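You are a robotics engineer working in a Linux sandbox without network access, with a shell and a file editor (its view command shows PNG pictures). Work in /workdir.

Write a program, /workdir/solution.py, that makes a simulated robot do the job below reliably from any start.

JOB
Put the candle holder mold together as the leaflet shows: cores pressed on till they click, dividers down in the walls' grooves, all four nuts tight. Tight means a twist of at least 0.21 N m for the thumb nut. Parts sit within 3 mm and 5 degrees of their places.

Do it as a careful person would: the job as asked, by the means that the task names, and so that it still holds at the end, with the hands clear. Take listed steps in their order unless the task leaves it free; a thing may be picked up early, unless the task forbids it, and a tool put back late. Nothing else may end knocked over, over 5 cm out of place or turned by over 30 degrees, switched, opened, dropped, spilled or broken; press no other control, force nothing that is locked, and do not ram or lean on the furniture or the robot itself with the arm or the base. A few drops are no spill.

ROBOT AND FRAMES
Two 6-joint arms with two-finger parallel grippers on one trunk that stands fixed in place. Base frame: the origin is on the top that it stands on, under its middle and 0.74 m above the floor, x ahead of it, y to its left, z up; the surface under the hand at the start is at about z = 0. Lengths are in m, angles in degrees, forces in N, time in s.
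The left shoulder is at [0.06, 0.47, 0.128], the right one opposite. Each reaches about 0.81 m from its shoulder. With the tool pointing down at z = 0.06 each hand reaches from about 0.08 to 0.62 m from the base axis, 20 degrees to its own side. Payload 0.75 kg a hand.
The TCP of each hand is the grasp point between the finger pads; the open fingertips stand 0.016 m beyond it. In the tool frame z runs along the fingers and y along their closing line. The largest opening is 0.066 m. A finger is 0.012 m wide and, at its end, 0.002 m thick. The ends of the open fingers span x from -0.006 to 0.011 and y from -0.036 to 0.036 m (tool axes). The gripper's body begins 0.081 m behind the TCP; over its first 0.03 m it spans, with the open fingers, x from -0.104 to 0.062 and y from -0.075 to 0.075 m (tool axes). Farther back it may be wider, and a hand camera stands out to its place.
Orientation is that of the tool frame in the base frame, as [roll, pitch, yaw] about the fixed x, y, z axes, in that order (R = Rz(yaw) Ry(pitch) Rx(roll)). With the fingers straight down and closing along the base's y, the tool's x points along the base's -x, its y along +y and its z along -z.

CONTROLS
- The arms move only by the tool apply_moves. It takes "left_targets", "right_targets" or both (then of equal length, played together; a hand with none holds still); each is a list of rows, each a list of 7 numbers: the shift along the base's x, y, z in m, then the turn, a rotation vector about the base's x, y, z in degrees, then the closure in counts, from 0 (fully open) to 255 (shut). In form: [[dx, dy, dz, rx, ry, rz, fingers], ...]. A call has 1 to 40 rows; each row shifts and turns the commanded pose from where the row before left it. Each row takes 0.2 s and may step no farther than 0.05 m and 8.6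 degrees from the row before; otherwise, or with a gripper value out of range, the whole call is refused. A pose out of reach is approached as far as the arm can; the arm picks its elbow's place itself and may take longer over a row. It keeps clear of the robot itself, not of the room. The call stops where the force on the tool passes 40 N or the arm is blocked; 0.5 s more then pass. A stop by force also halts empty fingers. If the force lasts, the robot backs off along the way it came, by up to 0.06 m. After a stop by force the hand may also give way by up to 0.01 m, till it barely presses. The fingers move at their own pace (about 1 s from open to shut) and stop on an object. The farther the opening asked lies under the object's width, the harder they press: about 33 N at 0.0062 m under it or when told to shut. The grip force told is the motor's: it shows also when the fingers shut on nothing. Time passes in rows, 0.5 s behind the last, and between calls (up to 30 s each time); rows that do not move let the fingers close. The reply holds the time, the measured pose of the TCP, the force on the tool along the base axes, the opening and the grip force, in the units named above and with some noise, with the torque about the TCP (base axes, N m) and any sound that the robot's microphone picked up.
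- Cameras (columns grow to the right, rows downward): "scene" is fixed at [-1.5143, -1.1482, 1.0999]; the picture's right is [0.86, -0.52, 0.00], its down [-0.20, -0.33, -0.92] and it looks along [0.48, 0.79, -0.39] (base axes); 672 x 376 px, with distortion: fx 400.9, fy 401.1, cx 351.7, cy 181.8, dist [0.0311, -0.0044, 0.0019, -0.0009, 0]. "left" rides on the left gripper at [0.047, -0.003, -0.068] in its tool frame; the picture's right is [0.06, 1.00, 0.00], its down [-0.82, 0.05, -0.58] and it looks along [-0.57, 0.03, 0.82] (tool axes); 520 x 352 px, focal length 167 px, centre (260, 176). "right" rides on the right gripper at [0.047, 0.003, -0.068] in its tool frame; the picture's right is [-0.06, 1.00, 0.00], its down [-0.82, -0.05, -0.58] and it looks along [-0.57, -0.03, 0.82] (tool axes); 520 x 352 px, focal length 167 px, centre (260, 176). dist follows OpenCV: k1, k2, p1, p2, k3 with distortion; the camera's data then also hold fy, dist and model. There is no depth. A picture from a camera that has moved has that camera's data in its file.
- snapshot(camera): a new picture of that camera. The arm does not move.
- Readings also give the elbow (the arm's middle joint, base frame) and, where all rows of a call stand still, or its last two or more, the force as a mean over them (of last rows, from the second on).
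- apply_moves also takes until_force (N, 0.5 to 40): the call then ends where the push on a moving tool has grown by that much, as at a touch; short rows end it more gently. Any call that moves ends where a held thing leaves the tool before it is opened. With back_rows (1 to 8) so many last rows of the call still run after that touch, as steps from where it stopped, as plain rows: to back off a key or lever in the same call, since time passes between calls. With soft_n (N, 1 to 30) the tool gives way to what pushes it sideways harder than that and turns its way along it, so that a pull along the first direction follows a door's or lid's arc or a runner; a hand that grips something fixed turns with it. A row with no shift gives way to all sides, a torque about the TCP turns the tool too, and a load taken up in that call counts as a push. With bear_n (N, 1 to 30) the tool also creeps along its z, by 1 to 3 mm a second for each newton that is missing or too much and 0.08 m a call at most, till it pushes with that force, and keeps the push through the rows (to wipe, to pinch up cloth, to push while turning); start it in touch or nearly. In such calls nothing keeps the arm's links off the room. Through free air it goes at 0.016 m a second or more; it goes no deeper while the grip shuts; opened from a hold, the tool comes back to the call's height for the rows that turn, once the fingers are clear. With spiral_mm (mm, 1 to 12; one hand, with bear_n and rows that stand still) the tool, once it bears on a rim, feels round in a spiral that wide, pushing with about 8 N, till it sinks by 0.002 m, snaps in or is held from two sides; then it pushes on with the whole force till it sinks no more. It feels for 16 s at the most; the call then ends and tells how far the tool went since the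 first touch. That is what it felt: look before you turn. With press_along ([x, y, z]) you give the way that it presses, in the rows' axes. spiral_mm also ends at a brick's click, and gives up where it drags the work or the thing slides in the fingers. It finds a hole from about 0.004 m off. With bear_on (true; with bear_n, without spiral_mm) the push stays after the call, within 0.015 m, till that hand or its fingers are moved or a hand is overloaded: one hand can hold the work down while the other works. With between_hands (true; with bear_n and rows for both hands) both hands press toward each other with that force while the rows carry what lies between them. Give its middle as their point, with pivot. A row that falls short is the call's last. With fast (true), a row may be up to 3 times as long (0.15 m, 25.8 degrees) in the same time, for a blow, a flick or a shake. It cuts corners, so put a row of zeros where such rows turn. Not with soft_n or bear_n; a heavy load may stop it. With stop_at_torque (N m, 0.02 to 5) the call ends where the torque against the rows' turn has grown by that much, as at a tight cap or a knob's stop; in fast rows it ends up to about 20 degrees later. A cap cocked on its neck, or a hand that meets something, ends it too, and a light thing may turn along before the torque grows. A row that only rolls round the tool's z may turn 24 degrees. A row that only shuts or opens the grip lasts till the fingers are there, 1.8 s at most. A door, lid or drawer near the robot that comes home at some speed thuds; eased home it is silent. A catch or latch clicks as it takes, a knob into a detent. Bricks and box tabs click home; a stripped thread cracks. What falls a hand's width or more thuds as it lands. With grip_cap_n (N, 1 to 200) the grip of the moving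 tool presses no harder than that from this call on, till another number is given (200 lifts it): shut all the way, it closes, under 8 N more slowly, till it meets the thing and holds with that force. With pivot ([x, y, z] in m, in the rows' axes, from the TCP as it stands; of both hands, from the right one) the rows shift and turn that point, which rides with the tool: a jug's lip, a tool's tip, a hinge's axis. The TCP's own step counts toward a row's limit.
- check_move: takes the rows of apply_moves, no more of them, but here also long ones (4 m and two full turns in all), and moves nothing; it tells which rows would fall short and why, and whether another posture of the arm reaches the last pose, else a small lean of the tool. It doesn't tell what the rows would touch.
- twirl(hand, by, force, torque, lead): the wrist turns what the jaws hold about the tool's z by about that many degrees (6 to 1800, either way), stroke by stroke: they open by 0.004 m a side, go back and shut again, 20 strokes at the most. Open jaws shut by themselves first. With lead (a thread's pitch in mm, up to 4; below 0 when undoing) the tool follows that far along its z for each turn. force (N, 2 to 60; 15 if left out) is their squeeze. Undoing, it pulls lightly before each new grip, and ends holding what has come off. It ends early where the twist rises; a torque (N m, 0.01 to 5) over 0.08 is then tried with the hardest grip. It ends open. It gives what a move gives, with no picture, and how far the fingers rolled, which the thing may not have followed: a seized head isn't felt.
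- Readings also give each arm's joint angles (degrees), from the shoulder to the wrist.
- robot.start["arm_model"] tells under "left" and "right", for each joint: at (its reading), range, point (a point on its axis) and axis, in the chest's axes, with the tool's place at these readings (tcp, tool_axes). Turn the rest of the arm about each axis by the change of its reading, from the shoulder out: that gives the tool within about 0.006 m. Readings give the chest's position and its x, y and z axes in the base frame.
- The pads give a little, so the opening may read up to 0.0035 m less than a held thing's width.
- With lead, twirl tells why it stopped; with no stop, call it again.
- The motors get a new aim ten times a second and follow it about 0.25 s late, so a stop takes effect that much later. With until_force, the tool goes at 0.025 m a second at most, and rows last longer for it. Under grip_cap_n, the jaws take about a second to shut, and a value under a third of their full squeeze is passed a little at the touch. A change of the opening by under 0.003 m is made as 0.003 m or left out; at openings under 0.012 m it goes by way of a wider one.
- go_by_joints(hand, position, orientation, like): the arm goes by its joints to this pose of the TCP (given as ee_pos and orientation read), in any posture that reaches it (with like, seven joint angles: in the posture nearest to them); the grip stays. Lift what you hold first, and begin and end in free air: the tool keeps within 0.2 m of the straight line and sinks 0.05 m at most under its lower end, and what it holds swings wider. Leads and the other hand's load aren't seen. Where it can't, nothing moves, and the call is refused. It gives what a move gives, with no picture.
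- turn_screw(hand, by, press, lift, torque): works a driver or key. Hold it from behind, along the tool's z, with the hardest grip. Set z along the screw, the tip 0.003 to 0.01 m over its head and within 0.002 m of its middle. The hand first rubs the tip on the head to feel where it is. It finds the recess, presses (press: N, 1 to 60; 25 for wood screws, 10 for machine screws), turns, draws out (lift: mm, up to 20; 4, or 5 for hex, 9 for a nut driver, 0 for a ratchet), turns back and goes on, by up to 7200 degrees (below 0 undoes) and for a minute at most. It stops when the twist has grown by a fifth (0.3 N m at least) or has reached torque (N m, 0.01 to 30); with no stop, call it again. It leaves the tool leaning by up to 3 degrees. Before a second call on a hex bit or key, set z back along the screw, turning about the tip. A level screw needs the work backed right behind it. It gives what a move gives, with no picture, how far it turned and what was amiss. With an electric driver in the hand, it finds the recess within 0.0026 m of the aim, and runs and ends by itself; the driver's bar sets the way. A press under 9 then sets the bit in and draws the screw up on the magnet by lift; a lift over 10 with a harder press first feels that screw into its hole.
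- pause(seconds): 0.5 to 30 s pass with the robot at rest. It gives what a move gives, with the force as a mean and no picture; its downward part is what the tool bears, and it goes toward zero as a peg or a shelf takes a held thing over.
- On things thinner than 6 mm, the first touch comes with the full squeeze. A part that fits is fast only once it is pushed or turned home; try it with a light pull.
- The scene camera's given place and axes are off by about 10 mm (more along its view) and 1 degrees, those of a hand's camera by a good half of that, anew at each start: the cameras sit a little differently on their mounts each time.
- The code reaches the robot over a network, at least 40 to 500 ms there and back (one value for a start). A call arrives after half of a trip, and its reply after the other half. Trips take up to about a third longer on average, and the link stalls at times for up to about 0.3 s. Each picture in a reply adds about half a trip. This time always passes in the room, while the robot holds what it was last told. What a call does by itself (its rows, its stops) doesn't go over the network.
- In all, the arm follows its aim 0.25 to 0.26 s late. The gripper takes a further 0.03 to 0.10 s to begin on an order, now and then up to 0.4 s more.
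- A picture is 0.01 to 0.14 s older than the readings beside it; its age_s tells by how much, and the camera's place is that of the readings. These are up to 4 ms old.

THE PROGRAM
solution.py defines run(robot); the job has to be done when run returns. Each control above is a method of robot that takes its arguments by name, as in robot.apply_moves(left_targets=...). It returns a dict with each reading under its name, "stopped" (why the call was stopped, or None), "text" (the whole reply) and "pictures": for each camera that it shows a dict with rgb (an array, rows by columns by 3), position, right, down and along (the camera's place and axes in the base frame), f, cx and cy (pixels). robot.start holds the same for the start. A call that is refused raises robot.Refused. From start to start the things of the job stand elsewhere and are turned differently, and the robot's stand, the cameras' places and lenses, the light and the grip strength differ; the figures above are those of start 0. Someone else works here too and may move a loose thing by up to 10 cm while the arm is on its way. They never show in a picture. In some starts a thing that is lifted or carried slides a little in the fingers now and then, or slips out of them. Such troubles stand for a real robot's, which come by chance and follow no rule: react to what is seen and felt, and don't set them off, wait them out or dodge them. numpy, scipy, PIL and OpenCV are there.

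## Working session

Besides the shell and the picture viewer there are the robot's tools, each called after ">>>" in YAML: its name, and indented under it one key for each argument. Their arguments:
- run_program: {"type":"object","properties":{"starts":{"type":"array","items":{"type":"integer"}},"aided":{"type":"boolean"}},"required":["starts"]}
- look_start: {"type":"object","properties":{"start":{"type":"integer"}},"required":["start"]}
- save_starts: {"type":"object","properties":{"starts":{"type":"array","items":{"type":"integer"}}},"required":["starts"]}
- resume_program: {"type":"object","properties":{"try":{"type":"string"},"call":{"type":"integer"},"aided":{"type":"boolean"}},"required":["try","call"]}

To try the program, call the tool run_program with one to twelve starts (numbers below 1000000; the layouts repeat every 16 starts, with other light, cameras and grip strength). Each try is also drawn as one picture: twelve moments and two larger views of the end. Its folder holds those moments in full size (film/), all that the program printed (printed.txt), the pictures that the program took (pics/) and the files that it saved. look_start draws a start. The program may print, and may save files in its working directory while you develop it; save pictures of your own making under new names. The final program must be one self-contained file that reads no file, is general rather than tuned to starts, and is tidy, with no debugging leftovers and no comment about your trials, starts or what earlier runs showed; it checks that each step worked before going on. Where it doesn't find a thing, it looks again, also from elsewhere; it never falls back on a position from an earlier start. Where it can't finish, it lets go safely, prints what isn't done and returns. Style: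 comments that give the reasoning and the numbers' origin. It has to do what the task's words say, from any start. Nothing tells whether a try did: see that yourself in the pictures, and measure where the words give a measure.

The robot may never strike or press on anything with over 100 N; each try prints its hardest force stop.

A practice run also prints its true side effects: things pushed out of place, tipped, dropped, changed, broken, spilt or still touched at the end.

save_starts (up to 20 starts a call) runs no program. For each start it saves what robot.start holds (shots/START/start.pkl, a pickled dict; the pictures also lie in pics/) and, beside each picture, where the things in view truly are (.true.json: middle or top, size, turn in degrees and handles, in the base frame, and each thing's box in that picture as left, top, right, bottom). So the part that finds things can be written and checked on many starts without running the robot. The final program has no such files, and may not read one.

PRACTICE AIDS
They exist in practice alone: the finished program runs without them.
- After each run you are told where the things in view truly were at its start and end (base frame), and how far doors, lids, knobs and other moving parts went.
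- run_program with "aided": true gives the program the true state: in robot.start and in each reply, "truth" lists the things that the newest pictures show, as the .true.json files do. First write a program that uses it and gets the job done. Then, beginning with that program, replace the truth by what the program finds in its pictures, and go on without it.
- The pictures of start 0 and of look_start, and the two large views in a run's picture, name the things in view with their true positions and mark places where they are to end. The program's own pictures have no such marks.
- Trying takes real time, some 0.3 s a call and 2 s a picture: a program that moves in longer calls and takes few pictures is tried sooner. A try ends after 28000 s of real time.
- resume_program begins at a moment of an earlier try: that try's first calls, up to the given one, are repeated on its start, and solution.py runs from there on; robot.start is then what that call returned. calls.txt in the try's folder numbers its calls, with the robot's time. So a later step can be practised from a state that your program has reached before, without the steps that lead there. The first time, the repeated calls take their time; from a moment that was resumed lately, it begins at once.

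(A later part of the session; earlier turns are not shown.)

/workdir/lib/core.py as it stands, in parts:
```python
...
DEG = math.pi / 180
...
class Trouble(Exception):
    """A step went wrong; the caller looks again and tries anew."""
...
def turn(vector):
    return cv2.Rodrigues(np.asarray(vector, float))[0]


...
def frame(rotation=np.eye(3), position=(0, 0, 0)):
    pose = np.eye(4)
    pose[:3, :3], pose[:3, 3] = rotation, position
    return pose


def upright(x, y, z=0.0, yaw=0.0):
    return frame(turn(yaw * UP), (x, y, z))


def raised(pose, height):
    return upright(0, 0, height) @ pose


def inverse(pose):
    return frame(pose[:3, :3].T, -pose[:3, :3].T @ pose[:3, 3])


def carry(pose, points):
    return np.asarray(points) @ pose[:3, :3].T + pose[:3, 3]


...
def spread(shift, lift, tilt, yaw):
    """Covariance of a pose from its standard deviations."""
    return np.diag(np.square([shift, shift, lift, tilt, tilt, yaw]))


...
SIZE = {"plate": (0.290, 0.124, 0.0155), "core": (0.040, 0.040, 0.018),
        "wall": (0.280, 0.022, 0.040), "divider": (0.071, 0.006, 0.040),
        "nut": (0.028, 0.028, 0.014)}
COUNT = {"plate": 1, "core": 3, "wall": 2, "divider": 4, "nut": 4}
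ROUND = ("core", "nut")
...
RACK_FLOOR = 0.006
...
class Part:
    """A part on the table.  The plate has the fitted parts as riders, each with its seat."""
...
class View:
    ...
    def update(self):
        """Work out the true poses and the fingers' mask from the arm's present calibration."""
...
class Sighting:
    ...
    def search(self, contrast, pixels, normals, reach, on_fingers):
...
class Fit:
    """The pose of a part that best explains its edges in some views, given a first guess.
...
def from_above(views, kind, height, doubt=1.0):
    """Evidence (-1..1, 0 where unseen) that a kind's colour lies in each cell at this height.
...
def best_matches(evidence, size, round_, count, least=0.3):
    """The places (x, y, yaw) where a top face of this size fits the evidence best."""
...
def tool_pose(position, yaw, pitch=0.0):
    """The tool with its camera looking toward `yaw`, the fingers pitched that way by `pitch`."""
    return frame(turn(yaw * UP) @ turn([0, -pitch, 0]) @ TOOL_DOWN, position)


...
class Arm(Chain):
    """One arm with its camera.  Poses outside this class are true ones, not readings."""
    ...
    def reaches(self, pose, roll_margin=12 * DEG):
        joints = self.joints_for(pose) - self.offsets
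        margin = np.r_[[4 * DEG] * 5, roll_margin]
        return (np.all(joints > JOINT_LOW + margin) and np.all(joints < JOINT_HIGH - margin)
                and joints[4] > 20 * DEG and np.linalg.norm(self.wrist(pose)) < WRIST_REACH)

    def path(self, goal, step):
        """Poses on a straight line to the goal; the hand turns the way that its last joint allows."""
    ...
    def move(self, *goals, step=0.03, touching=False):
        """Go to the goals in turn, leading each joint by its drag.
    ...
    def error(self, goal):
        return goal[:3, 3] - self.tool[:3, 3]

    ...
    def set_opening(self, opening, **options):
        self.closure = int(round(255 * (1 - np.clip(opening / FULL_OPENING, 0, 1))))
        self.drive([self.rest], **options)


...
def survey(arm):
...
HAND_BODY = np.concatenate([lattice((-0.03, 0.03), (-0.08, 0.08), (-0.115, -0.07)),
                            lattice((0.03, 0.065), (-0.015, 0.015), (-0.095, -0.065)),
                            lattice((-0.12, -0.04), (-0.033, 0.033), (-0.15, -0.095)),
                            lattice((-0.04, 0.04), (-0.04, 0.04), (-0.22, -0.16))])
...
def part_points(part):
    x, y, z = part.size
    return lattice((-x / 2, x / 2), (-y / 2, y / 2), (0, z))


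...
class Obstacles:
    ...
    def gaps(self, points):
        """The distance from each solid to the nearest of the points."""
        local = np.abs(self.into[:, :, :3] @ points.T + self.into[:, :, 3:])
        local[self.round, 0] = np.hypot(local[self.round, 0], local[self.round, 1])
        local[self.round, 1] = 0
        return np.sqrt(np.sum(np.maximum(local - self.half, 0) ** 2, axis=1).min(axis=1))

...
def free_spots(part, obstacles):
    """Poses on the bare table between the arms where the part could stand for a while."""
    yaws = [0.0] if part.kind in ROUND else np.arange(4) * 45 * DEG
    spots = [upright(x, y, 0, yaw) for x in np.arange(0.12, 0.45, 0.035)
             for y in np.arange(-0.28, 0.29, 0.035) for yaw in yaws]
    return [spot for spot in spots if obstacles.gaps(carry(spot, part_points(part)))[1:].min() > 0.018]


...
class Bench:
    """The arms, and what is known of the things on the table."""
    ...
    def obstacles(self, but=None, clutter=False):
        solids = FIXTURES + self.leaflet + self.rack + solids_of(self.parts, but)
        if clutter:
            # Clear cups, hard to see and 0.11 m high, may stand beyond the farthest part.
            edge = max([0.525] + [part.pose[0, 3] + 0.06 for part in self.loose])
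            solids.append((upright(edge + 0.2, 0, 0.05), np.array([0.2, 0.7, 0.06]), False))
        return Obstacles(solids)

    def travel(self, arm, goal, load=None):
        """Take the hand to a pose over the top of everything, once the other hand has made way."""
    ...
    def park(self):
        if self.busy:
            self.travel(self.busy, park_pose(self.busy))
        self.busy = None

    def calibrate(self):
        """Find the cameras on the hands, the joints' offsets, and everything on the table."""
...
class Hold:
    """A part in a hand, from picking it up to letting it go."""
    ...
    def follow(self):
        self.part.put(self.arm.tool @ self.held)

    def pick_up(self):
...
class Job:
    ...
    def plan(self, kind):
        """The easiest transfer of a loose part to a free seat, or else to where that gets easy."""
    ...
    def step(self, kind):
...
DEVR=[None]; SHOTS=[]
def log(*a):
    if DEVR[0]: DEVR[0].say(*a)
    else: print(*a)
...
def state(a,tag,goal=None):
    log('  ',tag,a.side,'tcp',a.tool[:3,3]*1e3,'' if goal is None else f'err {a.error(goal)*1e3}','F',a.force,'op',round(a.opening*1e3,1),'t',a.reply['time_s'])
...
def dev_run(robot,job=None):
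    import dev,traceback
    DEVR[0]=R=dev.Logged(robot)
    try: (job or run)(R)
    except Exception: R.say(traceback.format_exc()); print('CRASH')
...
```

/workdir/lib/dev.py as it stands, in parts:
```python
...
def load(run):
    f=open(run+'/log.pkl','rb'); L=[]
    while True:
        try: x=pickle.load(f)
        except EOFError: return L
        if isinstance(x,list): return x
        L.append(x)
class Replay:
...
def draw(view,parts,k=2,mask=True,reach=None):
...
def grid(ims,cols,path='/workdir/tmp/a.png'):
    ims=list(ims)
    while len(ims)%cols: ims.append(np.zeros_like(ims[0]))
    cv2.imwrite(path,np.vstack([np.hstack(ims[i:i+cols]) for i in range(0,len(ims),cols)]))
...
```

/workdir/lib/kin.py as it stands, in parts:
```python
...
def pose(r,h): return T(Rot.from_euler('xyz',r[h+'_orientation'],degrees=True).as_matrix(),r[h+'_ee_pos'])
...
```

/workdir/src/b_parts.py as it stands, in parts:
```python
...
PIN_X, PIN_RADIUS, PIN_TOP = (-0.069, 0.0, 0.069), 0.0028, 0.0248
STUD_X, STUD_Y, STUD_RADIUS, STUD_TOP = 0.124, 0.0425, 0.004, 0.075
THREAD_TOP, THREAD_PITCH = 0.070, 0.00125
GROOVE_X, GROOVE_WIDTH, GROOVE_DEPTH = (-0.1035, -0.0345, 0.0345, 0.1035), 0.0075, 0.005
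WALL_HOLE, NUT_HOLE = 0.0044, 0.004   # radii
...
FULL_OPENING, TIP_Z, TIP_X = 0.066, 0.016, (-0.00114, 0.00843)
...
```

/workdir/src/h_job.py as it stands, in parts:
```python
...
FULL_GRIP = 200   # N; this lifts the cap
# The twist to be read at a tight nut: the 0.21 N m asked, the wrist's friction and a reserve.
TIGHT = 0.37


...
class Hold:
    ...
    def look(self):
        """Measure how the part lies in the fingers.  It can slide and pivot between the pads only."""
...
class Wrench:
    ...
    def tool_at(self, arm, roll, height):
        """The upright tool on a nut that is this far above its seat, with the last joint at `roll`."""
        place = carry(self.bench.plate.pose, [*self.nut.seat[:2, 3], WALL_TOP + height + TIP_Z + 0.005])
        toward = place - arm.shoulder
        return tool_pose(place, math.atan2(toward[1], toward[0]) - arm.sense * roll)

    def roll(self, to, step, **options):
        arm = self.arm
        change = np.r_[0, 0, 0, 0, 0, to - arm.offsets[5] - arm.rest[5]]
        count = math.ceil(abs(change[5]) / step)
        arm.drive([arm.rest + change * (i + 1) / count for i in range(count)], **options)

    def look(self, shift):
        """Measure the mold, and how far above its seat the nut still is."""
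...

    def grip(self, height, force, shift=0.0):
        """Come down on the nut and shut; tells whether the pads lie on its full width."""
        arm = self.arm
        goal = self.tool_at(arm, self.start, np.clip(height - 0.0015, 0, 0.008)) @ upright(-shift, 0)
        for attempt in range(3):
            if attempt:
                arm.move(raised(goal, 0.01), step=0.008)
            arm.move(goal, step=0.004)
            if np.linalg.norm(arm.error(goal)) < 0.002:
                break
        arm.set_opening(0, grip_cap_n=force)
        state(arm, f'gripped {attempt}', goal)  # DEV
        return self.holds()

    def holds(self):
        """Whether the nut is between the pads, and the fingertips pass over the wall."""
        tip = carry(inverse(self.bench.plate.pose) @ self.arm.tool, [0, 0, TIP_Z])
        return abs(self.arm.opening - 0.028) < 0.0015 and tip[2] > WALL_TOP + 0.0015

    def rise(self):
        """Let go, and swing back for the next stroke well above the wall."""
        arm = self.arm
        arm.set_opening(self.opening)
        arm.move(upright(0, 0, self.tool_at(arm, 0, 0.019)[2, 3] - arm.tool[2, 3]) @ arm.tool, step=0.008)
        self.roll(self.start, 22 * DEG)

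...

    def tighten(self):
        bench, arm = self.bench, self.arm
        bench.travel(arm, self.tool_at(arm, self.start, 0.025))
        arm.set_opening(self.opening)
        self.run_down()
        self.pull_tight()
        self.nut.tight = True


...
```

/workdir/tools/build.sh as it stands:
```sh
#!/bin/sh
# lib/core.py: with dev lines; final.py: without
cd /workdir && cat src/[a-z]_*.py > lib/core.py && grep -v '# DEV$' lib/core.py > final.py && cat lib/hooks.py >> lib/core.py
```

```bash
cd /workdir && cat lib/dev.py tools/t_cal.py tools/shots.py tools/sum.sh; grep -h UNSEEN runs/017_*/log.txt runs/018_*/log.txt | head -20
```

```text
import pickle, time, numpy as np, cv2, os
import core as c
np.set_printoptions(precision=2,suppress=True,linewidth=200)
class Logged:
    """logs every call"""
    def __init__(s,robot):
        s._r=robot; s.start=robot.start; s.Refused=robot.Refused; s.log=[('start',{},robot.start)]; s.truth={}; s.f=open('log.txt','w'); s.t0=time.time()
        s.lf=open('log.pkl','wb'); pickle.dump(s.log[0],s.lf); s.n=0
    def say(s,*a): print(f'[{s.n}]',*a,file=s.f,flush=True)
    def __getattr__(s,name):
        def f(**kw):
            r=getattr(s._r,name)(**kw); s.n+=1; pickle.dump((name,kw,r if s.n<70 else {k:v for k,v in r.items() if k!="pictures"}),s.lf); s.lf.flush(); s.last=r
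            if 'truth' in r: s.truth=r['truth']
            extra=[l for l in r.get('text','').split('\n') if not l.startswith(('left_','right_','chest','time_s','taken','left joints','right joints'))]
            if extra or r.get('stopped'): s.say('   <',name,r.get('stopped'),extra)
            return r
        return f
def load(run):
    f=open(run+'/log.pkl','rb'); L=[]
    while True:
        try: x=pickle.load(f)
        except EOFError: return L
        if isinstance(x,list): return x
        L.append(x)
class Replay:
    Refused=RuntimeError
    def __init__(s,run): s.log=load(run); s.start=s.log[0][2]; s.n=0; s.truth=s.start.get('truth')
    def say(s,*a): print(f'[{s.n}]',*a)
    def __getattr__(s,name):
        def f(**kw):
            s.n+=1; n,k,r=s.log[s.n]; assert n==name,(s.n,n,name)
            if 'truth' in r: s.truth=r['truth']
            return r
        return f
KIND={'mold base plate':'plate','grooved mold wall':'wall','mold divider':'divider','round mold core':'core','thumb nut':'nut'}
def draw(view,parts,k=2,mask=True,reach=None):
    im=cv2.resize(np.uint8(np.clip(view.raw,0,255))[:,:,::-1],None,fx=k,fy=k,interpolation=cv2.INTER_CUBIC)
    if mask:
        cs,_=cv2.findContours(cv2.resize(view.fingers,None,fx=k,fy=k,interpolation=cv2.INTER_NEAREST),cv2.RETR_LIST,cv2.CHAIN_APPROX_SIMPLE); cv2.drawContours(im,cs,-1,(0,200,255),1)
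    def dots(U,col):
        for u in U:
            if abs(u).max()<2000: cv2.circle(im,tuple(np.round(((u+.5)*k-.5)*16).astype(int)),16,col,-1,cv2.LINE_AA,4)
    for p in parts:
        L=c.inverse(view.camera)@p.pose; E=p.edges(c.inverse(L)[:3,3]); X=c.carry(L,E[:,:3]); U=view.project(X); ok=(X[:,2]>.02)&view.shows(U)&~view.hidden(X,c.solids_of(parts,p))
        dots(U[ok],(0,255,0))
        if reach: dots(c.Sighting(view,E,L,reach,c.solids_of(parts,p)).pixels,(0,0,255))
    return im
def grid(ims,cols,path='/workdir/tmp/a.png'):
    ims=list(ims)
    while len(ims)%cols: ims.append(np.zeros_like(ims[0]))
    cv2.imwrite(path,np.vstack([np.hstack(ims[i:i+cols]) for i in range(0,len(ims),cols)]))
def state(run,R):
    """calibrated arms and parts of a survey-only run"""
    import sys,io,contextlib; p=f'/workdir/tmp/{run}.pkl'
    if not os.path.exists(p):
        sys.path.insert(0,'/workdir/tools'); import t_cal
        with contextlib.redirect_stdout(io.StringIO()): arms,V,parts=t_cal.cal('/workdir/runs/'+run)
        for a in arms: a.robot=None
        pickle.dump((arms,V,parts),open(p,'wb'))
    arms,V,parts=pickle.load(open(p,'rb'))
    for a in arms:
        a.robot=R
        if R and 'left_ee_pos' in R.start: a.note(R.start); a.rest=a.joints; a.drag=getattr(a,'drag',c.DRAG)
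    return arms,V,parts
import sys,time; sys.path.insert(0,'/workdir/lib')
from core import *
import dev,pickle
def cal(run,verbose=True):
    R=dev.Replay(run); arms=[Arm(R,s) for s in('left','right')]; views={}; t=time.time()
    for a in arms: a.move(park_pose(a),step=.04)
    for a in arms:
        views[a]=survey(a); a.move(park_pose(a),step=.04); balance_colours(a,views[a]); find_mount(a,views[a]); print(a.side,a.balance,a.mount[:3,3]*1e3)
    plate=rough_plate(views[arms[0]]+views[arms[1]]); print('rough',plate.pose[:2,3]*1e3,yaw_of(plate.pose)/DEG,time.time()-t)
    for a in arms:
        views[a]+=calibration_views(a,plate); a.move(park_pose(a),step=.04)
        off=step_between(a.nominal_mount,a.mount); a.relate_camera(); a.mount=nudge(a.nominal_mount,off); print(a.shift*1e3,a.nominal_mount[:3,3]*1e3)
    V=views[arms[0]]+views[arms[1]]
    for v in V: v.update()
    good=calibrate_on_plate(arms,V,plate); print('good',[int(v in good) for v in V],time.time()-t)
    def show():
        for a in arms: print(a.side,a.offsets/DEG,a.mount[:3,3]*1e3,step_between(a.nominal_mount,a.mount)[3:]/DEG)
    show(); parts=[plate]
    for kind in('wall','core','nut','divider'):
        f=detect(kind,V,parts,RACK_FLOOR*(kind=='divider')); parts+=f[:COUNT[kind]]; print(kind,len(f),round(time.time()-t,1))
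    for p in parts: p.pose=upright(*p.pose[:2,3],RACK_FLOOR*(p.kind=='divider'),yaw_of(p.pose))
    refine_calibration(arms,V,parts,(3,2)); show(); print(time.time()-t)
    tr={}
    for n,k,r in R.log:
        for x in r.get('truth',[]): tr[x['name'],tuple(x['centre'])]=x
    for p in parts:
        x=min([x for x in tr.values() if dev.KIND.get(x['name'])==p.kind],key=lambda x:np.hypot(*(x['centre'][:2]-p.pose[:2,3])))
        f=Fit(p,V,p.pose,spread(1e-5,1e-5,1e-5,1e-5),(2,),parts)
        print(p.kind,p.pose[:2,3].round(3)*1e3,(p.pose[:2,3]-x['centre'][:2])*1e3,'' if p.kind in ROUND else round(wrap(yaw_of(p.pose)-x['yaw']*DEG)/DEG,1),f.matched,round(f.share,2))
    return arms,V,parts
if __name__=='__main__':
    arms,V,parts=cal(sys.argv[1])
    dev.grid([dev.draw(v,parts,1) for v in V],4)
import sys,pickle; sys.path.insert(0,'/workdir/lib')
import core as c, dev, numpy as np, cv2
def shots(run):
    f=open(f'/workdir/runs/{run}/shots.pkl','rb')
    while True:
        try: yield pickle.load(f)
        except EOFError: return
def crop(view,pt,w=40,h=40,k=5,im=None):
    u=view.project(c.carry(c.inverse(view.camera),[pt]))[0]; x,y=int(u[0]-w/2),int(u[1]-h/2)
    im=view.raw[:,:,::-1] if im is None else im; s=im.shape[1]//view.raw.shape[1]
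    im=cv2.copyMakeBorder(np.ascontiguousarray(im),200*s,200*s,200*s,200*s,cv2.BORDER_CONSTANT)
    x,y=np.clip(x,-200,600),np.clip(y,-200,400)
    return cv2.resize(im[(y+200)*s:(y+200+h)*s,(x+200)*s:(x+200+w)*s],(w*k,h*k),interpolation=cv2.INTER_CUBIC)
#!/bin/sh
# short summary of a run's log
for r in "$@"; do printf "== $r: "; grep -E "plan |TROUBLE|landed|UNSEEN|Trace|Error|turned|heard" $r/log.txt | grep -v "heard: snap" | sed -E 's/ +/ /g' | awk '/landed/{n++; next} /turned/{m++; if($5=="True") {printf "x%d s%d ",n,m; n=0; m=0}; next} {if(n) printf "x%d ",n; if(m) printf "s%d ",m; n=0; m=0} /plan /{printf "%s%s%s:", substr($3,1,1),toupper(substr($4,1,1)),($5=="direct"?"":"("$5")"); next} {printf "\n   %s ",substr($0,1,120)} END{print " x" n, "s" m}'; done
[963] UNSEEN wall [0.438, 0.024, 0.037] tilt 0 yaw 146.0
[963] UNSEEN wall [0.39, -0.047, 0.037] tilt 0 yaw -34.0
[963] UNSEEN divider [0.5, -0.069, 0.037] tilt 0 yaw -124.0
[963] UNSEEN divider [0.443, -0.03, 0.037] tilt 0 yaw -124.0
[963] UNSEEN divider [0.386, 0.008, 0.037] tilt 0 yaw -124.0
[963] UNSEEN divider [0.327, 0.045, 0.037] tilt 0 yaw 56.0
[963] UNSEEN core [0.357, 0.027, 0.026] tilt 0 yaw 35.0
[963] UNSEEN core [0.471, -0.05, 0.026] tilt 0 yaw 174.0
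[963] UNSEEN core [0.414, -0.011, 0.026] tilt 0 yaw -98.0
[963] UNSEEN nut [0.334, 0.093, 0.067] tilt 0 yaw 110.0
[963] UNSEEN nut [0.493, -0.116, 0.064] tilt 0 yaw -80.0
[963] UNSEEN nut [0.541, -0.045, 0.064] tilt 0 yaw 42.0
[48] UNSEEN divider [0.379, -0.205, 0.026] tilt 0 yaw -90.0
[48] UNSEEN wall [0.369, 0.391, 0.02] tilt 0 yaw 178.0
[48] UNSEEN nut [0.147, -0.304, 0.007] tilt 0 yaw 68.0
[167] UNSEEN wall [0.32, 0.33, 0.011] tilt 90 yaw -179.0
[216] UNSEEN wall [0.32, 0.33, 0.011] tilt 90 yaw -179.0
[240] UNSEEN wall [0.32, 0.33, 0.011] tilt 90 yaw -179.0
[235] UNSEEN divider [0.379, -0.255, 0.026] tilt 0 yaw -90.0
```

```bash
cd /workdir
cat > tools/t_bench.py <<'E'
import sys,time,os; sys.path.insert(0,'/workdir/lib')
import core; from core import *
import dev,pickle
def bench(run):
    """calibrated bench and its views, from a run's first calls"""
    R=dev.Replay('/workdir/runs/'+run); core.DEVR[0]=R; got=[]
    old=Bench.find_loose
    def spy(s,views): got.append(views); return old(s,views)
    Bench.find_loose=spy
    b=Bench(R); b.calibrate(); Bench.find_loose=old
    return b,got[0],R
if __name__=='__main__':
    b,V,R=bench(sys.argv[1])
    for a in b.arms: a.robot=None
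    pickle.dump((b,V,R.truth),open(f'/workdir/tmp/b_{sys.argv[1]}.pkl','wb'))
E
(python3 tools/t_bench.py 017_start36 & python3 tools/t_bench.py 017_start41; wait) | cut -c1-400
```

```text
[48] loose [('wall', [293.0, 288.0, 0.0]), ('core', [446.0, -107.0, 0.0]), ('core', [438.0, 224.0, 0.0]), ('core', [396.0, -222.0, 0.0]), ('nut', [403.0, -312.0, 0.0]), ('nut', [103.0, -78.0, 0.0]), ('nut', [295.0, -353.0, 0.0]), ('divider', [224.0, -207.0, 6.0]), ('divider', [332.0, -207.0, 6.0]), ('divider', [296.0, -207.0, 6.0]), ('divider', [260.0, -207.0, 6.0])]
[48] UNSEEN wall [0.369, 0.391, 0.02] tilt 0 yaw 178.0
[48] UNSEEN nut [0.147, -0.304, 0.007] tilt 0 yaw 68.0
[48] loose [('wall', [337.0, 239.0, 0.0]), ('wall', [456.0, 380.0, 0.0]), ('core', [250.0, -119.0, 0.0]), ('core', [483.0, 95.0, 0.0]), ('core', [430.0, -148.0, 0.0]), ('nut', [525.0, -231.0, 0.0]), ('nut', [419.0, -400.0, 0.0]), ('nut', [151.0, -241.0, 0.0]), ('nut', [410.0, -308.0, 0.0]), ('divider', [353.0, -204.0, 6.0]), ('divider', [317.0, -204.0, 6.0]), ('divider', [281.0, -205.0, 6.0])]
[48] UNSEEN divider [0.379, -0.205, 0.026] tilt 0 yaw -90.0
```

```bash
cd /workdir && cat > tmp/t1.py <<'E'
import sys; sys.path.insert(0,'/workdir/lib')
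from core import *; import dev,pickle
for run in ('017_start36','017_start41'):
    b,V,T=pickle.load(open(f'tmp/b_{run}.pkl','rb'))
    L=dev.load('runs/'+run); tr={}
    for n,k,r in L[:48]:
        for x in r.get('truth',[]): tr[x['name'],tuple(x['centre'])]=x
    print(run,[ (a.offsets/DEG).round(2) for a in b.arms],[(a.mount[:3,3]*1e3).round(1) for a in b.arms])
    for p in b.parts:
        x=min([x for x in tr.values() if dev.KIND.get(x['name'])==p.kind],key=lambda x:np.hypot(*(x['centre'][:2]-p.pose[:2,3])))
        print(' ',p.kind,(p.pose[:2,3]*1e3).round(),((p.pose[:2,3]-x['centre'][:2])*1e3).round(1))
    for kind in ('wall','nut','divider'):
        floor=RACK_FLOOR*(kind=='divider')
        ev=from_above(V,kind,floor+SIZE[kind][2],3)
        for x,y,yaw in best_matches(ev,SIZE[kind],kind in ROUND,COUNT[kind]+3,0.1):
            part=Part(kind,upright(x,y,floor,yaw)); f=Fit(part,V,part.pose,spread(0.01,0.002,0.2*DEG,3*DEG),(5,3,2),[p for p in b.parts if p.kind!=kind])
            print('   cand',kind,round(x,3),round(y,3),round(yaw/DEG),(f.pose[:3,3]*1e3).round(1),f.matched,f.expected,round(f.share,2))
    dev.grid([dev.draw(v,b.parts,1) for v in V[:10]],4,f'tmp/{run}.png')
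E
python3 tmp/t1.py
```

```text
017_start36 [array([ 0.13,  0.41, -0.43, -1.72, -0.67, -4.85]), array([ 0.71, -0.05,  0.01, -1.05, -2.96, -0.24])] [array([ 51.3,  -5.9, -72.5]), array([ 43.8,   8.9, -62.9])]
  plate [232.  69.] [6.  1.1]
  wall [337. 241.] [4.8 2.3]
  wall [456. 381.] [3.6 4.2]
  core [ 250. -117.] [7.7 0.7]
  core [483.  97.] [6.5 3.5]
  core [ 429. -147.] [9.  2.1]
  nut [ 524. -230.] [9.8 3. ]
  nut [ 418. -400.] [10.2  1.5]
  nut [ 150. -240.] [8.8 0.2]
  nut [ 409. -307.] [10.2  1.3]
  divider [ 352. -203.] [8.7 1.6]
  divider [ 315. -204.] [8.5 1.3]
  divider [ 279. -204.] [8.5 1. ]
   cand wall 0.338 0.242 21 [337.  241.2  -0.1] 1226 1596 0.77
   cand wall 0.456 0.382 12 [456.  381.3  -0.2] 775 1014 0.76
   cand wall 0.61 0.658 45 [599.8 651.6   1.4] 192 667 0.29
   cand wall 0.282 0.362 3 [280.2 357.7   0.2] 148 843 0.18
   cand wall 0.496 0.32 30 [503.8 305.6   0.4] 340 1260 0.27
   cand nut 0.15 -0.238 0 [ 149.8 -239.7    0. ] 173 196 0.88
   cand nut 0.418 -0.398 0 [ 418.2 -399.5    0.1] 318 357 0.89
   cand nut 0.522 -0.228 0 [ 523.8 -230.    -0.1] 442 470 0.94
   cand nut 0.41 -0.306 0 [ 409.2 -306.7   -0.2] 319 357 0.89
   cand nut 0.354 0.52 0 [358.6 519.    1.8] 89 215 0.41
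   cand nut 0.374 0.506 0 [373.  501.2  -0.5] 85 208 0.41
   cand nut 0.484 0.604 0 [473.8 600.5   3.2] 103 227 0.45
   cand divider 0.35 -0.202 90 [ 351.9 -203.4    5.4] 351 423 0.83
   cand divider 0.316 -0.202 90 [ 315.8 -203.9    5.3] 399 468 0.85
   cand divider 0.386 -0.2 93 [ 387.  -202.2    9.1] 287 373 0.77
   cand divider 0.28 -0.202 90 [ 279.7 -204.2    5.2] 409 485 0.84
   cand divider 0.36 -0.566 102 [ 354.5 -584.7    9.6] 8 197 0.04
   cand divider 0.022 -0.384 153 [  22. -384.    6.] 0 74 0.0
   cand divider 0.15 -0.542 138 [ 152.7 -542.7    6. ] 4 147 0.03
017_start41 [array([ 0.73,  0.87, -0.76, -1.26, -1.01, -0.55]), array([ 1.43,  0.27, -0.16, -4.32, -0.6 ,  4.52])] [array([ 50.3,  -6.3, -73.3]), array([ 44.3,   5.3, -65.7])]
  plate [322.  -4.] [ 3.1 -1.7]
  wall [291. 288.] [ 4.2 -0.7]
  core [ 444. -106.] [ 2.5 -2.1]
  core [436. 223.] [ 3.5 -1.5]
  core [ 396. -221.] [ 3.  -2.3]
  nut [ 402. -311.] [ 2.4 -2.4]
  nut [102. -79.] [ 2.4 -2.5]
  nut [ 294. -353.] [ 2.3 -2.1]
  divider [ 223. -207.] [ 2.3 -1.9]
  divider [ 331. -207.] [ 2.4 -2.4]
  divider [ 295. -207.] [ 2.3 -2.3]
  divider [ 259. -207.] [ 2.3 -2. ]
   cand wall 0.29 0.29 0 [291.4 288.6  -0.4] 715 930 0.77
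   cand wall 0.374 0.392 177 [373.9 390.2  -1.5] 806 890 0.91
   cand wall 0.468 0.306 9 [469.6 289.1  -0.8] 319 1151 0.28
   cand wall 0.114 0.306 171 [113.4 288.3   0.3] 175 439 0.4
   cand wall 0.554 0.398 6 [551.6 383.1  -1.1] 285 996 0.29
   cand nut 0.148 -0.304 0 [ 148.7 -305.5    2. ] 104 112 0.93
   cand nut 0.294 -0.35 0 [ 294.1 -352.9    0.5] 305 332 0.92
   cand nut 0.402 -0.31 0 [ 402.5 -311.6   -0.3] 369 397 0.93
   cand nut 0.104 -0.078 0 [102.6 -78.5   0.3] 336 390 0.86
   cand nut 0.436 0.594 0 [426.  590.8   3.2] 124 279 0.44
   cand nut 0.308 0.514 0 [311.8 515.1  -0.1] 92 224 0.41
   cand nut 0.406 0.602 0 [412.8 604.    2.5] 123 280 0.44
   cand divider 0.224 -0.206 90 [ 223.3 -207.     6.3] 341 393 0.87
   cand divider 0.26 -0.206 90 [ 259.3 -207.     6.5] 444 524 0.85
   cand divider 0.296 -0.206 90 [ 295.4 -207.3    6. ] 558 617 0.9
   cand divider 0.332 -0.204 90 [ 331.4 -207.6    5.7] 649 728 0.89
   cand divider -0.018 -0.22 27 [ -18. -220.    6.] 0 22 0.0
   cand divider 0.216 0.504 60 [218.8 502.4  10.9] 30 198 0.15
   cand divider 0.684 0.646 27 [683.8 645.9   6. ] 10 146 0.07
```

```bash
cd /workdir && grep -nE "TROUBLE|stopped|heard|plan |<" runs/017_start42/log.txt | sed -n 1,30p | cut -c1-220; ls runs/017_start42/pics | tail -30 | head -24 | tr '\n' ' '; grep -nE "TROUBLE|left the" runs/016_start0/log.txt runs/016_start*/log.txt runs/017_start44/log.txt | cut -c1-200 | head
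```

```text
2:[48] plan core left direct 1.7 from [423.42 170.94] to [0. 0.] lean 0
21:[65]    < apply_moves None ['heard: snap']
26:[69] plan core right direct 1.9 from [ 428.51 -124.99] to [-69.   0.] lean 0
76:[106]    < apply_moves None ['heard: snap']
81:[110] plan core right direct 4.1 from [ 444.61 -332.  ] to [69.  0.] lean -32
100:[129]    < apply_moves None ['heard: snap']
105:[133] plan wall left direct 1.5 from [311.22 350.72] to [  0.  -42.5] lean 0
109:[141]    < apply_moves stopped in row 11 (left hand): the held thing left the tool; the commanded pose is now the measured one ['stopped in row 11 (left hand): the held thing left the tool; the commanded pose is now 
110:[141] TROUBLE the left arm stopped: stopped in row 11 (left hand): the held thing left the tool; the commanded pose is now the measured one
114:[167] plan wall left direct 1.6 from [348.05 277.44] to [  0.  -42.5] lean 0
144:[190] TROUBLE no loose wall is in sight
148:[216] TROUBLE no loose wall is in sight
240_right.json 240_right.png 242_right.json 242_right.png 245_right.json 245_right.png 247_right.json 247_right.png 249_right.json 249_right.png 254_left.json 254_left.png 256_left.json 256_left.png 258_left.json 258_left.png 260_left.json 260_left.png 262_left.json 262_left.png 266_right.json 266_right.png 268_right.json 268_right.png runs/016_start0/log.txt:115:[148]    < apply_moves stopped in row 5 (left hand): the held thing left the tool; the commanded pose is now the measured one ['stopped in row 5 (left hand): the held thing
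runs/016_start0/log.txt:116:[148] TROUBLE the left arm stopped: stopped in row 5 (left hand): the held thing left the tool; the commanded pose is now the measured one
runs/016_start0/log.txt:119:[174] TROUBLE no loose wall is in sight
runs/016_start0/log.txt:122:[198] TROUBLE no loose wall is in sight
runs/016_start0/log.txt:125:[222] TROUBLE no loose wall is in sight
runs/016_start0/log.txt:115:[148]    < apply_moves stopped in row 5 (left hand): the held thing left the tool; the commanded pose is now the measured one ['stopped in row 5 (left hand): the held thing
runs/016_start0/log.txt:116:[148] TROUBLE the left arm stopped: stopped in row 5 (left hand): the held thing left the tool; the commanded pose is now the measured one
runs/016_start0/log.txt:119:[174] TROUBLE no loose wall is in sight
runs/016_start0/log.txt:122:[198] TROUBLE no loose wall is in sight
runs/016_start0/log.txt:125:[222] TROUBLE no loose wall is in sight
```

```bash
cd /workdir && cat tools/mont.py; ls runs/017_start42/pics | grep png | tr '\n' ' ' | cut -c1-900; echo; ls runs/016_start0/pics | grep png | tr '\n' ' '| cut -c300-1000; python3 tools/mont.py tmp/a.png 1.4 2 runs/017_start42/pics/145_left.png runs/017_start42/pics/147_left.png runs/016_start0/pics/154_left.png runs/016_start0/pics/156_left.png
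```

```text
import sys, cv2, numpy as np
# usage: mont.py out scale cols files...
out,scale,cols=sys.argv[1],float(sys.argv[2]),int(sys.argv[3])
ims=[]
for f in sys.argv[4:]:
    rot=f.endswith('@'); f=f.rstrip('@')
    im=cv2.imread(f)
    if rot: im=im[::-1,::-1]
    im=cv2.resize(im,None,fx=scale,fy=scale,interpolation=cv2.INTER_CUBIC if scale>=1 else cv2.INTER_AREA)
    cv2.putText(im,f.split('/')[-1][:-4],(5,im.shape[0]-8),0,0.6,(0,255,255),2)
    ims.append(im)
h=max(i.shape[0] for i in ims); w=max(i.shape[1] for i in ims)
ims=[cv2.copyMakeBorder(i,0,h-i.shape[0],0,w-i.shape[1],cv2.BORDER_CONSTANT) for i in ims]
while len(ims)%cols: ims.append(np.zeros_like(ims[0]))
cv2.imwrite(out,np.vstack([np.hstack(ims[i:i+cols]) for i in range(0,len(ims),cols)]))
000_left.png 000_right.png 000_scene.png 006_left.png 008_left.png 011_left.png 013_left.png 015_left.png 020_right.png 023_right.png 025_right.png 027_right.png 030_right.png 034_left.png 036_left.png 039_left.png 041_left.png 044_left.png 048_right.png 051_right.png 053_right.png 056_right.png 058_right.png 064_left.png 070_left.png 072_left.png 074_left.png 085_left.png 091_right.png 097_right.png 099_right.png 101_right.png 105_right.png 107_right.png 110_right.png 113_right.png 116_right.png 118_right.png 122_right.png 124_right.png 133_right.png 136_right.png 145_right.png 148_right.png 150_right.png 160_right.png 164_left.png 174_left.png 177_left.png 179_left.png 181_left.png 183_left.png 187_right.png 189_right.png 192_right.png 194_right.png 196_right.png 201_left.png 206_left.png 208_left.png 210_left.png 213_left.png 215_left.png 217_left.png 222_left.png 228_left.png 230_lef

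8_right.png 064_right.png 070_right.png 072_right.png 074_right.png 084_right.png 088_right.png 094_right.png 096_right.png 098_right.png 102_right.png 104_right.png 113_right.png 117_right.png 125_right.png 127_right.png 129_right.png 133_right.png 135_right.png 145_right.png 150_left.png 156_left.png 158_left.png 160_left.png 163_left.png 168_left.png 171_left.png 181_left.png 183_left.png 185_left.png 188_left.png 190_left.png 194_right.png 196_right.png 198_right.png 200_right.png 203_right.png 207_left.png 209_left.png 212_left.png 214_left.png 216_left.png 220_right.png 222_right.png 224_right.png 226_right.png 229_right.png 233_left.png 235_left.png 237_left.png 240_left.png 242_left.p[ WARN:0@0.013] global loadsave.cpp:275 findDecoder imread_('runs/017_start42/pics/145_left.png'): can't open/read file: check file path/integrity
Traceback (most recent call last):
  File "/workdir/tools/mont.py", line 9, in <module>
    im=cv2.resize(im,None,fx=scale,fy=scale,interpolation=cv2.INTER_CUBIC if scale>=1 else cv2.INTER_AREA)
cv2.error: OpenCV(4.12.0) /io/opencv/modules/imgproc/src/resize.cpp:4208: error: (-215:Assertion failed) !ssize.empty() in function 'resize'
```

```bash
cd /workdir && python3 tools/mont.py tmp/a.png 1.4 2 runs/017_start42/pics/177_left.png runs/017_start42/pics/174_left.png runs/016_start0/pics/183_left.png runs/016_start0/pics/185_left.png
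```

```text
(no output)
```

View /workdir/tmp/a.png

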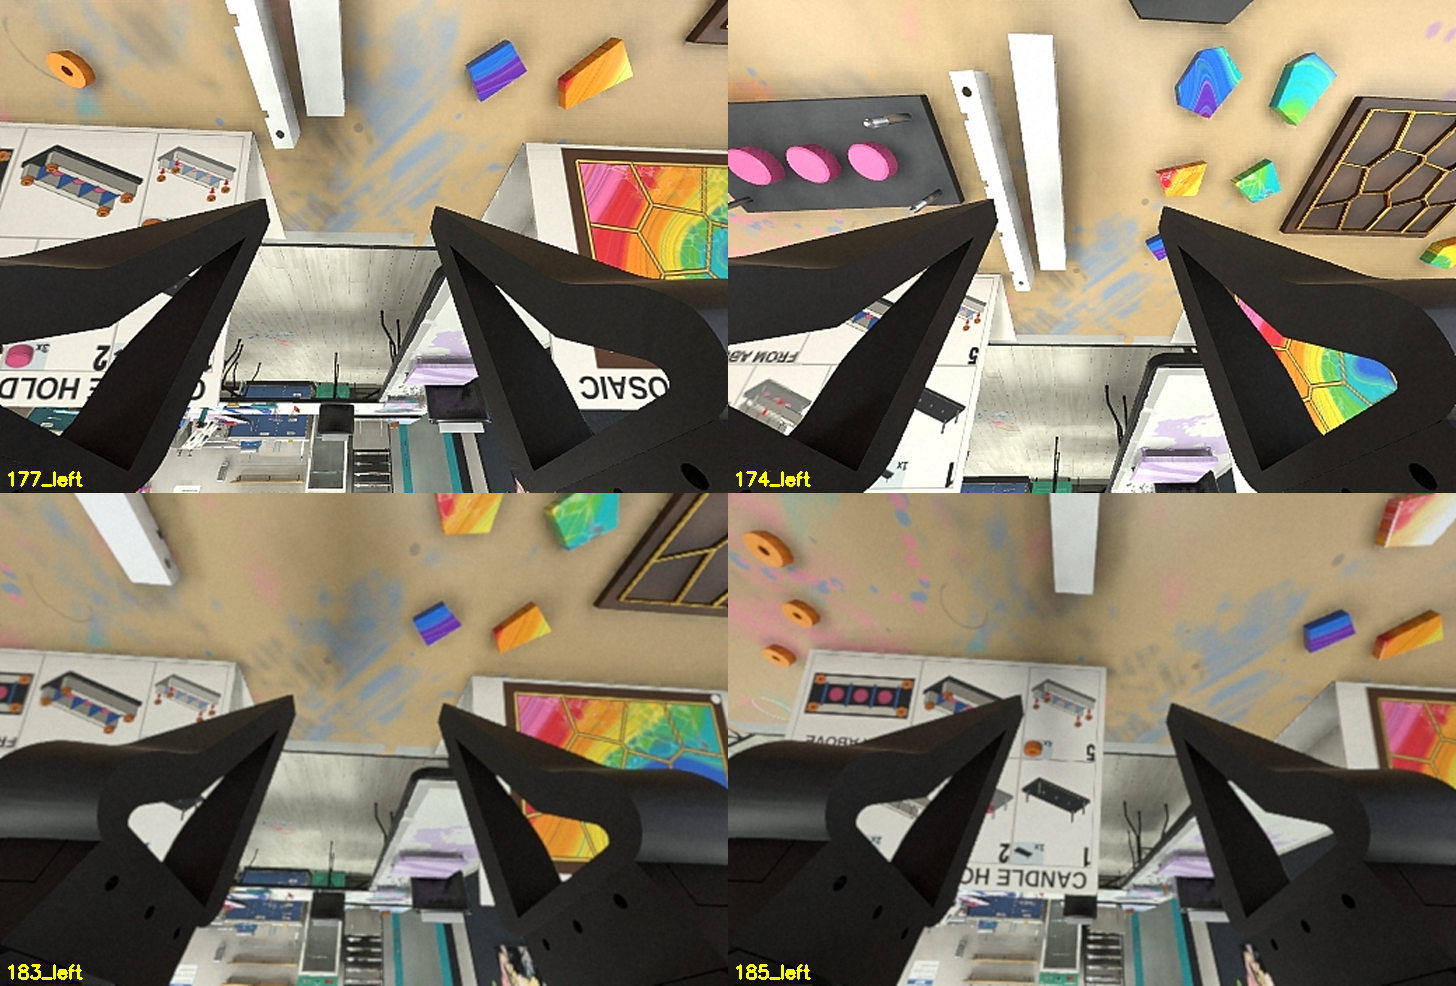

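```bash
cd /workdir && cat > tmp/t2.py <<'E'
import re,glob,numpy as np
D={}
for f in glob.glob('runs/01[78]_*/log.txt'):
    for l in open(f):
        m=re.search(r'check (\w+) \[(.*?)\] \[(.*?)\] (\d+)/(\d+)',l)
        if m: D.setdefault(m[1],[]).append([*map(float,m[2].split()),*map(float,m[3].split()),int(m[4]),int(m[4])/max(1,int(m[5]))])
np.set_printoptions(precision=2,suppress=True,linewidth=200)
for k,v in D.items():
    v=np.array(v); print(k,len(v)); print(np.percentile(v,[0,5,50,95,100],axis=0))
E
python3 tmp/t2.py; python3 - <<'E'
import sys; sys.path.insert(0,'/workdir/lib')
import dev
L=dev.load('/workdir/runs/017_start42')
print([t for t in L[-1][2]['truth'] if 'wall' in t['name']] if 'truth' in L[-1][2] else L[-1][2].keys())
E
```

```text
core 36
[[-0.65 -0.44 -1.21 -1.16 -2.57 -0.68 48.    0.95]
 [-0.16 -0.18 -0.61 -0.69 -2.14 -0.32 48.    0.95]
 [ 0.26 -0.01  0.27 -0.   -1.02  0.01 54.5   1.  ]
 [ 0.56  0.29  1.1   0.66  0.56  0.56 57.    1.  ]
 [ 0.62  0.37  1.67  0.79  2.81  0.79 58.    1.  ]]
wall 29
[[ -0.72  -0.69  -1.25  -0.3   -0.24  -0.26  97.     0.96]
 [ -0.69  -0.43  -1.02  -0.15  -0.19  -0.22  98.2    0.99]
 [  0.17   0.31  -0.24   0.47   0.    -0.03 109.     1.  ]
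 [  0.55   0.92   0.47   0.94   0.15   0.11 117.6    1.  ]
 [  0.61   1.05   0.7    1.11   0.33   0.14 129.     1.  ]]
divider 44
[[-2.48 -1.07 -0.37 -0.56 -0.31 -0.6  48.    0.87]
 [-2.26 -1.02  0.37 -0.42  0.29 -0.54 50.15  0.89]
 [-1.23 -0.12  1.62 -0.02  1.34  0.03 57.    0.98]
 [ 0.17  0.78  2.79  0.53  2.61  0.48 58.    1.  ]
 [ 0.9   1.08  2.87  0.68  3.34  0.94 58.    1.  ]]
nut 47
[[-0.85 -0.91  6.04 -0.9  -3.64 -0.36 41.    0.75]
 [-0.62 -0.78  6.93 -0.79 -3.1  -0.2  43.    0.8 ]
 [-0.16 -0.12  7.93  0.13 -1.37  0.05 47.    0.87]
 [ 0.74  0.65  8.54  1.27 -0.23  0.39 52.    1.  ]
 [ 1.32  0.76  9.45  1.47  0.53  0.72 53.    1.  ]]
[{'name': 'grooved mold wall', 'centre': [0.347, 0.07, 0.037], 'size': [0.28, 0.022, 0.04], 'yaw': 95.0, 'tilt': 0, 'foot_top_z': [0.017, 0.057]}, {'name': 'grooved mold wall', 'centre': [0.32, 0.33, 0.011], 'size': [0.28, 0.022, 0.04], 'yaw': -179.0, 'tilt': 90, 'foot_top_z': [0.0, 0.022]}]
```

```bash
cd /workdir && cp -r src tmp/src_ctx4 && python3 - <<'E'
import re
def sub(f,a,b,n=1):
    s=open(f).read(); assert s.count(a)>=1,(f,a); open(f,'w').write(s.replace(a,b) if n==0 else s.replace(a,b,n))
h='src/h_job.py'
sub(h,'''# The twist to be read at a tight nut: the 0.21 N m asked, the wrist's friction and a reserve.
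TIGHT = 0.37
''','''# The twist to be read at a tight nut: the 0.21 N m asked, 0.05 N m of friction in the wrist,
# and twice the reading's noise.
TIGHT = 0.32
''')
sub(h,'''    def grip(self, height, force, shift=0.0):
        """Come down on the nut and shut; tells whether the pads lie on its full width."""
        arm = self.arm
        goal = self.tool_at(arm, self.start, np.clip(height - 0.0015, 0, 0.008)) @ upright(-shift, 0)
        for attempt in range(3):
            if attempt:
                arm.move(raised(goal, 0.01), step=0.008)
            arm.move(goal, step=0.004)
            if np.linalg.norm(arm.error(goal)) < 0.002:
                break
        arm.set_opening(0, grip_cap_n=force)
        state(arm, f'gripped {attempt}', goal)  # DEV
        return self.holds()

    def holds(self):
        """Whether the nut is between the pads, and the fingertips pass over the wall."""
        tip = carry(inverse(self.bench.plate.pose) @ self.arm.tool, [0, 0, TIP_Z])
''','''    def grip(self, height, force, shift=0.0):
        """Come down on the nut and shut; tells whether the pads hold it, clear of the wall."""
        arm = self.arm
        goal = self.tool_at(arm, self.start, np.clip(height - 0.0015, 0, 0.008)) @ upright(-shift, 0)
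        arm.move(goal, step=0.004)
        for _ in range(2):
            if np.linalg.norm(arm.error(goal)) > 0.002:
                arm.move(raised(goal, 0.01), step=0.008)
                arm.move(goal, step=0.004)
        arm.set_opening(0, grip_cap_n=force)
        state(arm, 'gripped', goal)  # DEV
        tip = carry(inverse(self.bench.plate.pose) @ arm.tool, [0, 0, TIP_Z])
''')
sub(h,'''        return abs(self.arm.opening - 0.028) < 0.0015 and''','''        return abs(arm.opening - self.nut.size[1]) < 0.0015 and''')
sub(h,'''    def tighten(self):''','''    def pull_tight(self):
        """Short strokes with the full grip, until two of them have met the twist of a tight nut.

        The pads slip over the nut's twelve corners soon after that, so no stroke can strip the
        thread.  They bite best with their middle, which lies 3 mm beside the wrist's axis."""
        arm, proofs = self.arm, 0
        for _ in range(8):
            self.look(0.006)
            twists = [0.0]
            if self.grip(0, FULL_GRIP, 0.003):
                for angle in np.arange(9, 37, 9) * DEG:
                    self.roll(self.start + arm.sense * angle, 4.5 * DEG)
                    twists.append(arm.reply[arm.side + "_ft_torque"][2])
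            log('  twists', [round(t, 2) for t in twists])  # DEV
            self.rise()
            proofs += max(twists) >= TIGHT
            if proofs == 2 and self.look(0.006) < 0.0015:
                return
        raise Trouble("the nut does not get tight")

    def tighten(self):''')
E
sed -i 's/^THREAD_TOP, THREAD_PITCH = .*$//' src/b_parts.py && python3 - <<'E'
s=open('/workdir/src/b_parts.py').read().replace("0.004, 0.075\n\nGROOVE_X","0.004, 0.075\nGROOVE_X"); open('/workdir/src/b_parts.py','w').write(s)
E
grep -n THREAD src/*; cat runs/017_start33/pics/960_right.json 2>/dev/null | head -30; ls runs/017_start33/pics | grep png | tail -24 | tr '\n' ' '
```

```text
777_left.png 815_left.png 856_left.png 858_left.png 860_left.png 862_left.png 864_left.png 868_right.png 870_right.png 872_right.png 874_right.png 876_right.png 881_left.png 906_left.png 947_right.png 953_right.png 955_right.png 957_right.png 962_right.png 966_left.png 974_left.png 983_left.png 991_left.png 999_left.png 
```

```bash
cd /workdir && sh tools/build.sh && cat > lib/drops.py <<'E'
"""deliberate drops, to practise the recovery on"""
import core, pickle, copy
from core import *
def seed(R): return np.random.default_rng(int(abs(R.start['right_ee_pos'][0])*1e4+abs(R.start['right_ee_pos'][1])*1e6+R.start['pictures']['left']['rgb'].sum()))
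def grab(J,kind):
    t=J.plan(kind)[0]; h=Hold(J.bench,t); h.pick_up(); return h
def release(h):
    b,a=h.bench,h.arm
    a.set_opening(h.part.size[1]+.02); a.move(raised(a.tool,.05)); b.loose.remove(h.part)
def drop(J,kind,where,rng):
    b=J.bench; h=grab(J,kind); a,p=h.arm,h.part; start=p.pose.copy()
    if where=='home':
        a.move(raised(a.tool,.05),step=.01); h.follow()
        pose=raised(start,rng.uniform(.018,.045))@frame(turn([rng.choice([-1,1])*rng.uniform(3,10)*DEG*(3 if kind=='wall' else 1),rng.normal()*5*DEG*(kind!='wall'),rng.normal()*3*DEG]),(0,rng.normal()*.004,0))
        a.move(h.goal(pose),step=.01); return release(h)
    if where=='table':
        spots=[s for s in free_spots(p,b.obstacles(but=p)) if b.obstacles(but=p).gaps(carry(s,part_points(p)))[1:].min()>.04]
    else: spots=[b.plate.pose@upright(rng.uniform(-.09,.09),rng.uniform(-.04,.04),.03,rng.uniform(0,6.3)) for _ in range(60)]
    rng.shuffle(spots)
    for s in spots:
        tilt=[0,rng.choice([-1,1])*rng.uniform(55,65)*DEG,0] if kind in ROUND and where=='table' else [rng.choice([-1,1])*rng.uniform(10,20)*DEG*(2 if kind=='wall' else 1),0,0]
        pose=raised(s,rng.uniform(.05,.07))@frame(turn(tilt))
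        if a.reaches(h.goal(raised(pose,.06))) and b.obstacles(but=p).gaps(carry(h.goal(pose),HAND_BODY)).min()>.012:
            b.travel(a,h.goal(pose),p); return release(h)
    log('NO SPOT',kind,where); release(h)
def frozen(view):
    v=copy.copy(view); v.arm=copy.copy(view.arm); v.arm.robot=None; v.arm.reply=None; v.arm.pairs=[]; return v
E
cat > solution.py <<'E'
import sys; sys.path.insert(0,'/workdir/lib')
import core
from drops import *
def job(R):
    J=Job(R); b=J.bench; b.calibrate(); rng=seed(R); T={}
    if rng.random()<.5: J.step('core'); J.step('wall')
    for kind,where in (('divider','home'),('divider',rng.choice(['table','plate'])),('wall',rng.choice(['home','table'])),('core',rng.choice(['table','plate'])),('nut',rng.choice(['table','plate']))):
        try: drop(J,kind,where,rng); log('DROPPED',kind,where)
        except Trouble as e: log('TROUBLE',e); b.busy.set_opening(.05)
    b.park(); V=[]
    look=Arm.look
    def spy(a):
        v=look(a); T.update({(t['name'],tuple(t['centre'])):t for t in R.truth}); return v
    Arm.look=spy
    for a in b.arms: V+=survey(a)
    near=[]
    for t in list(T.values()):
        import dev
        k=dev.KIND.get(t['name'])
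        if k and k!='plate' and not any(p.kind==k and np.linalg.norm(carry(p.pose,(0,0,p.size[2]/2))-t['centre'])<.014 and t['tilt']<5 for p in b.parts):
            c=np.array(t['centre']); a=b.arms[int(c[1]<0)]; W=[]; log('FALLEN',t)
            d=c-a.shoulder; yaw0=math.atan2(d[1],d[0])
            for dy in (-90,0,90):
                pose=tool_pose((c[0],c[1],max(c[2]+.06,.115)),yaw0+dy*DEG)
                if a.reaches(pose) and b.obstacles().gaps(carry(pose,HAND_BODY)).min()>.02:
                    b.travel(a,pose); W.append(frozen(a.look()))
            near.append((k,t,W))
    for a in b.arms: a.robot=None
    pickle.dump((b,[frozen(v) for v in V],near),open('scene.pkl','wb'))
def run(robot): core.dev_run(robot,job)
E
```

```text
(no output)
```

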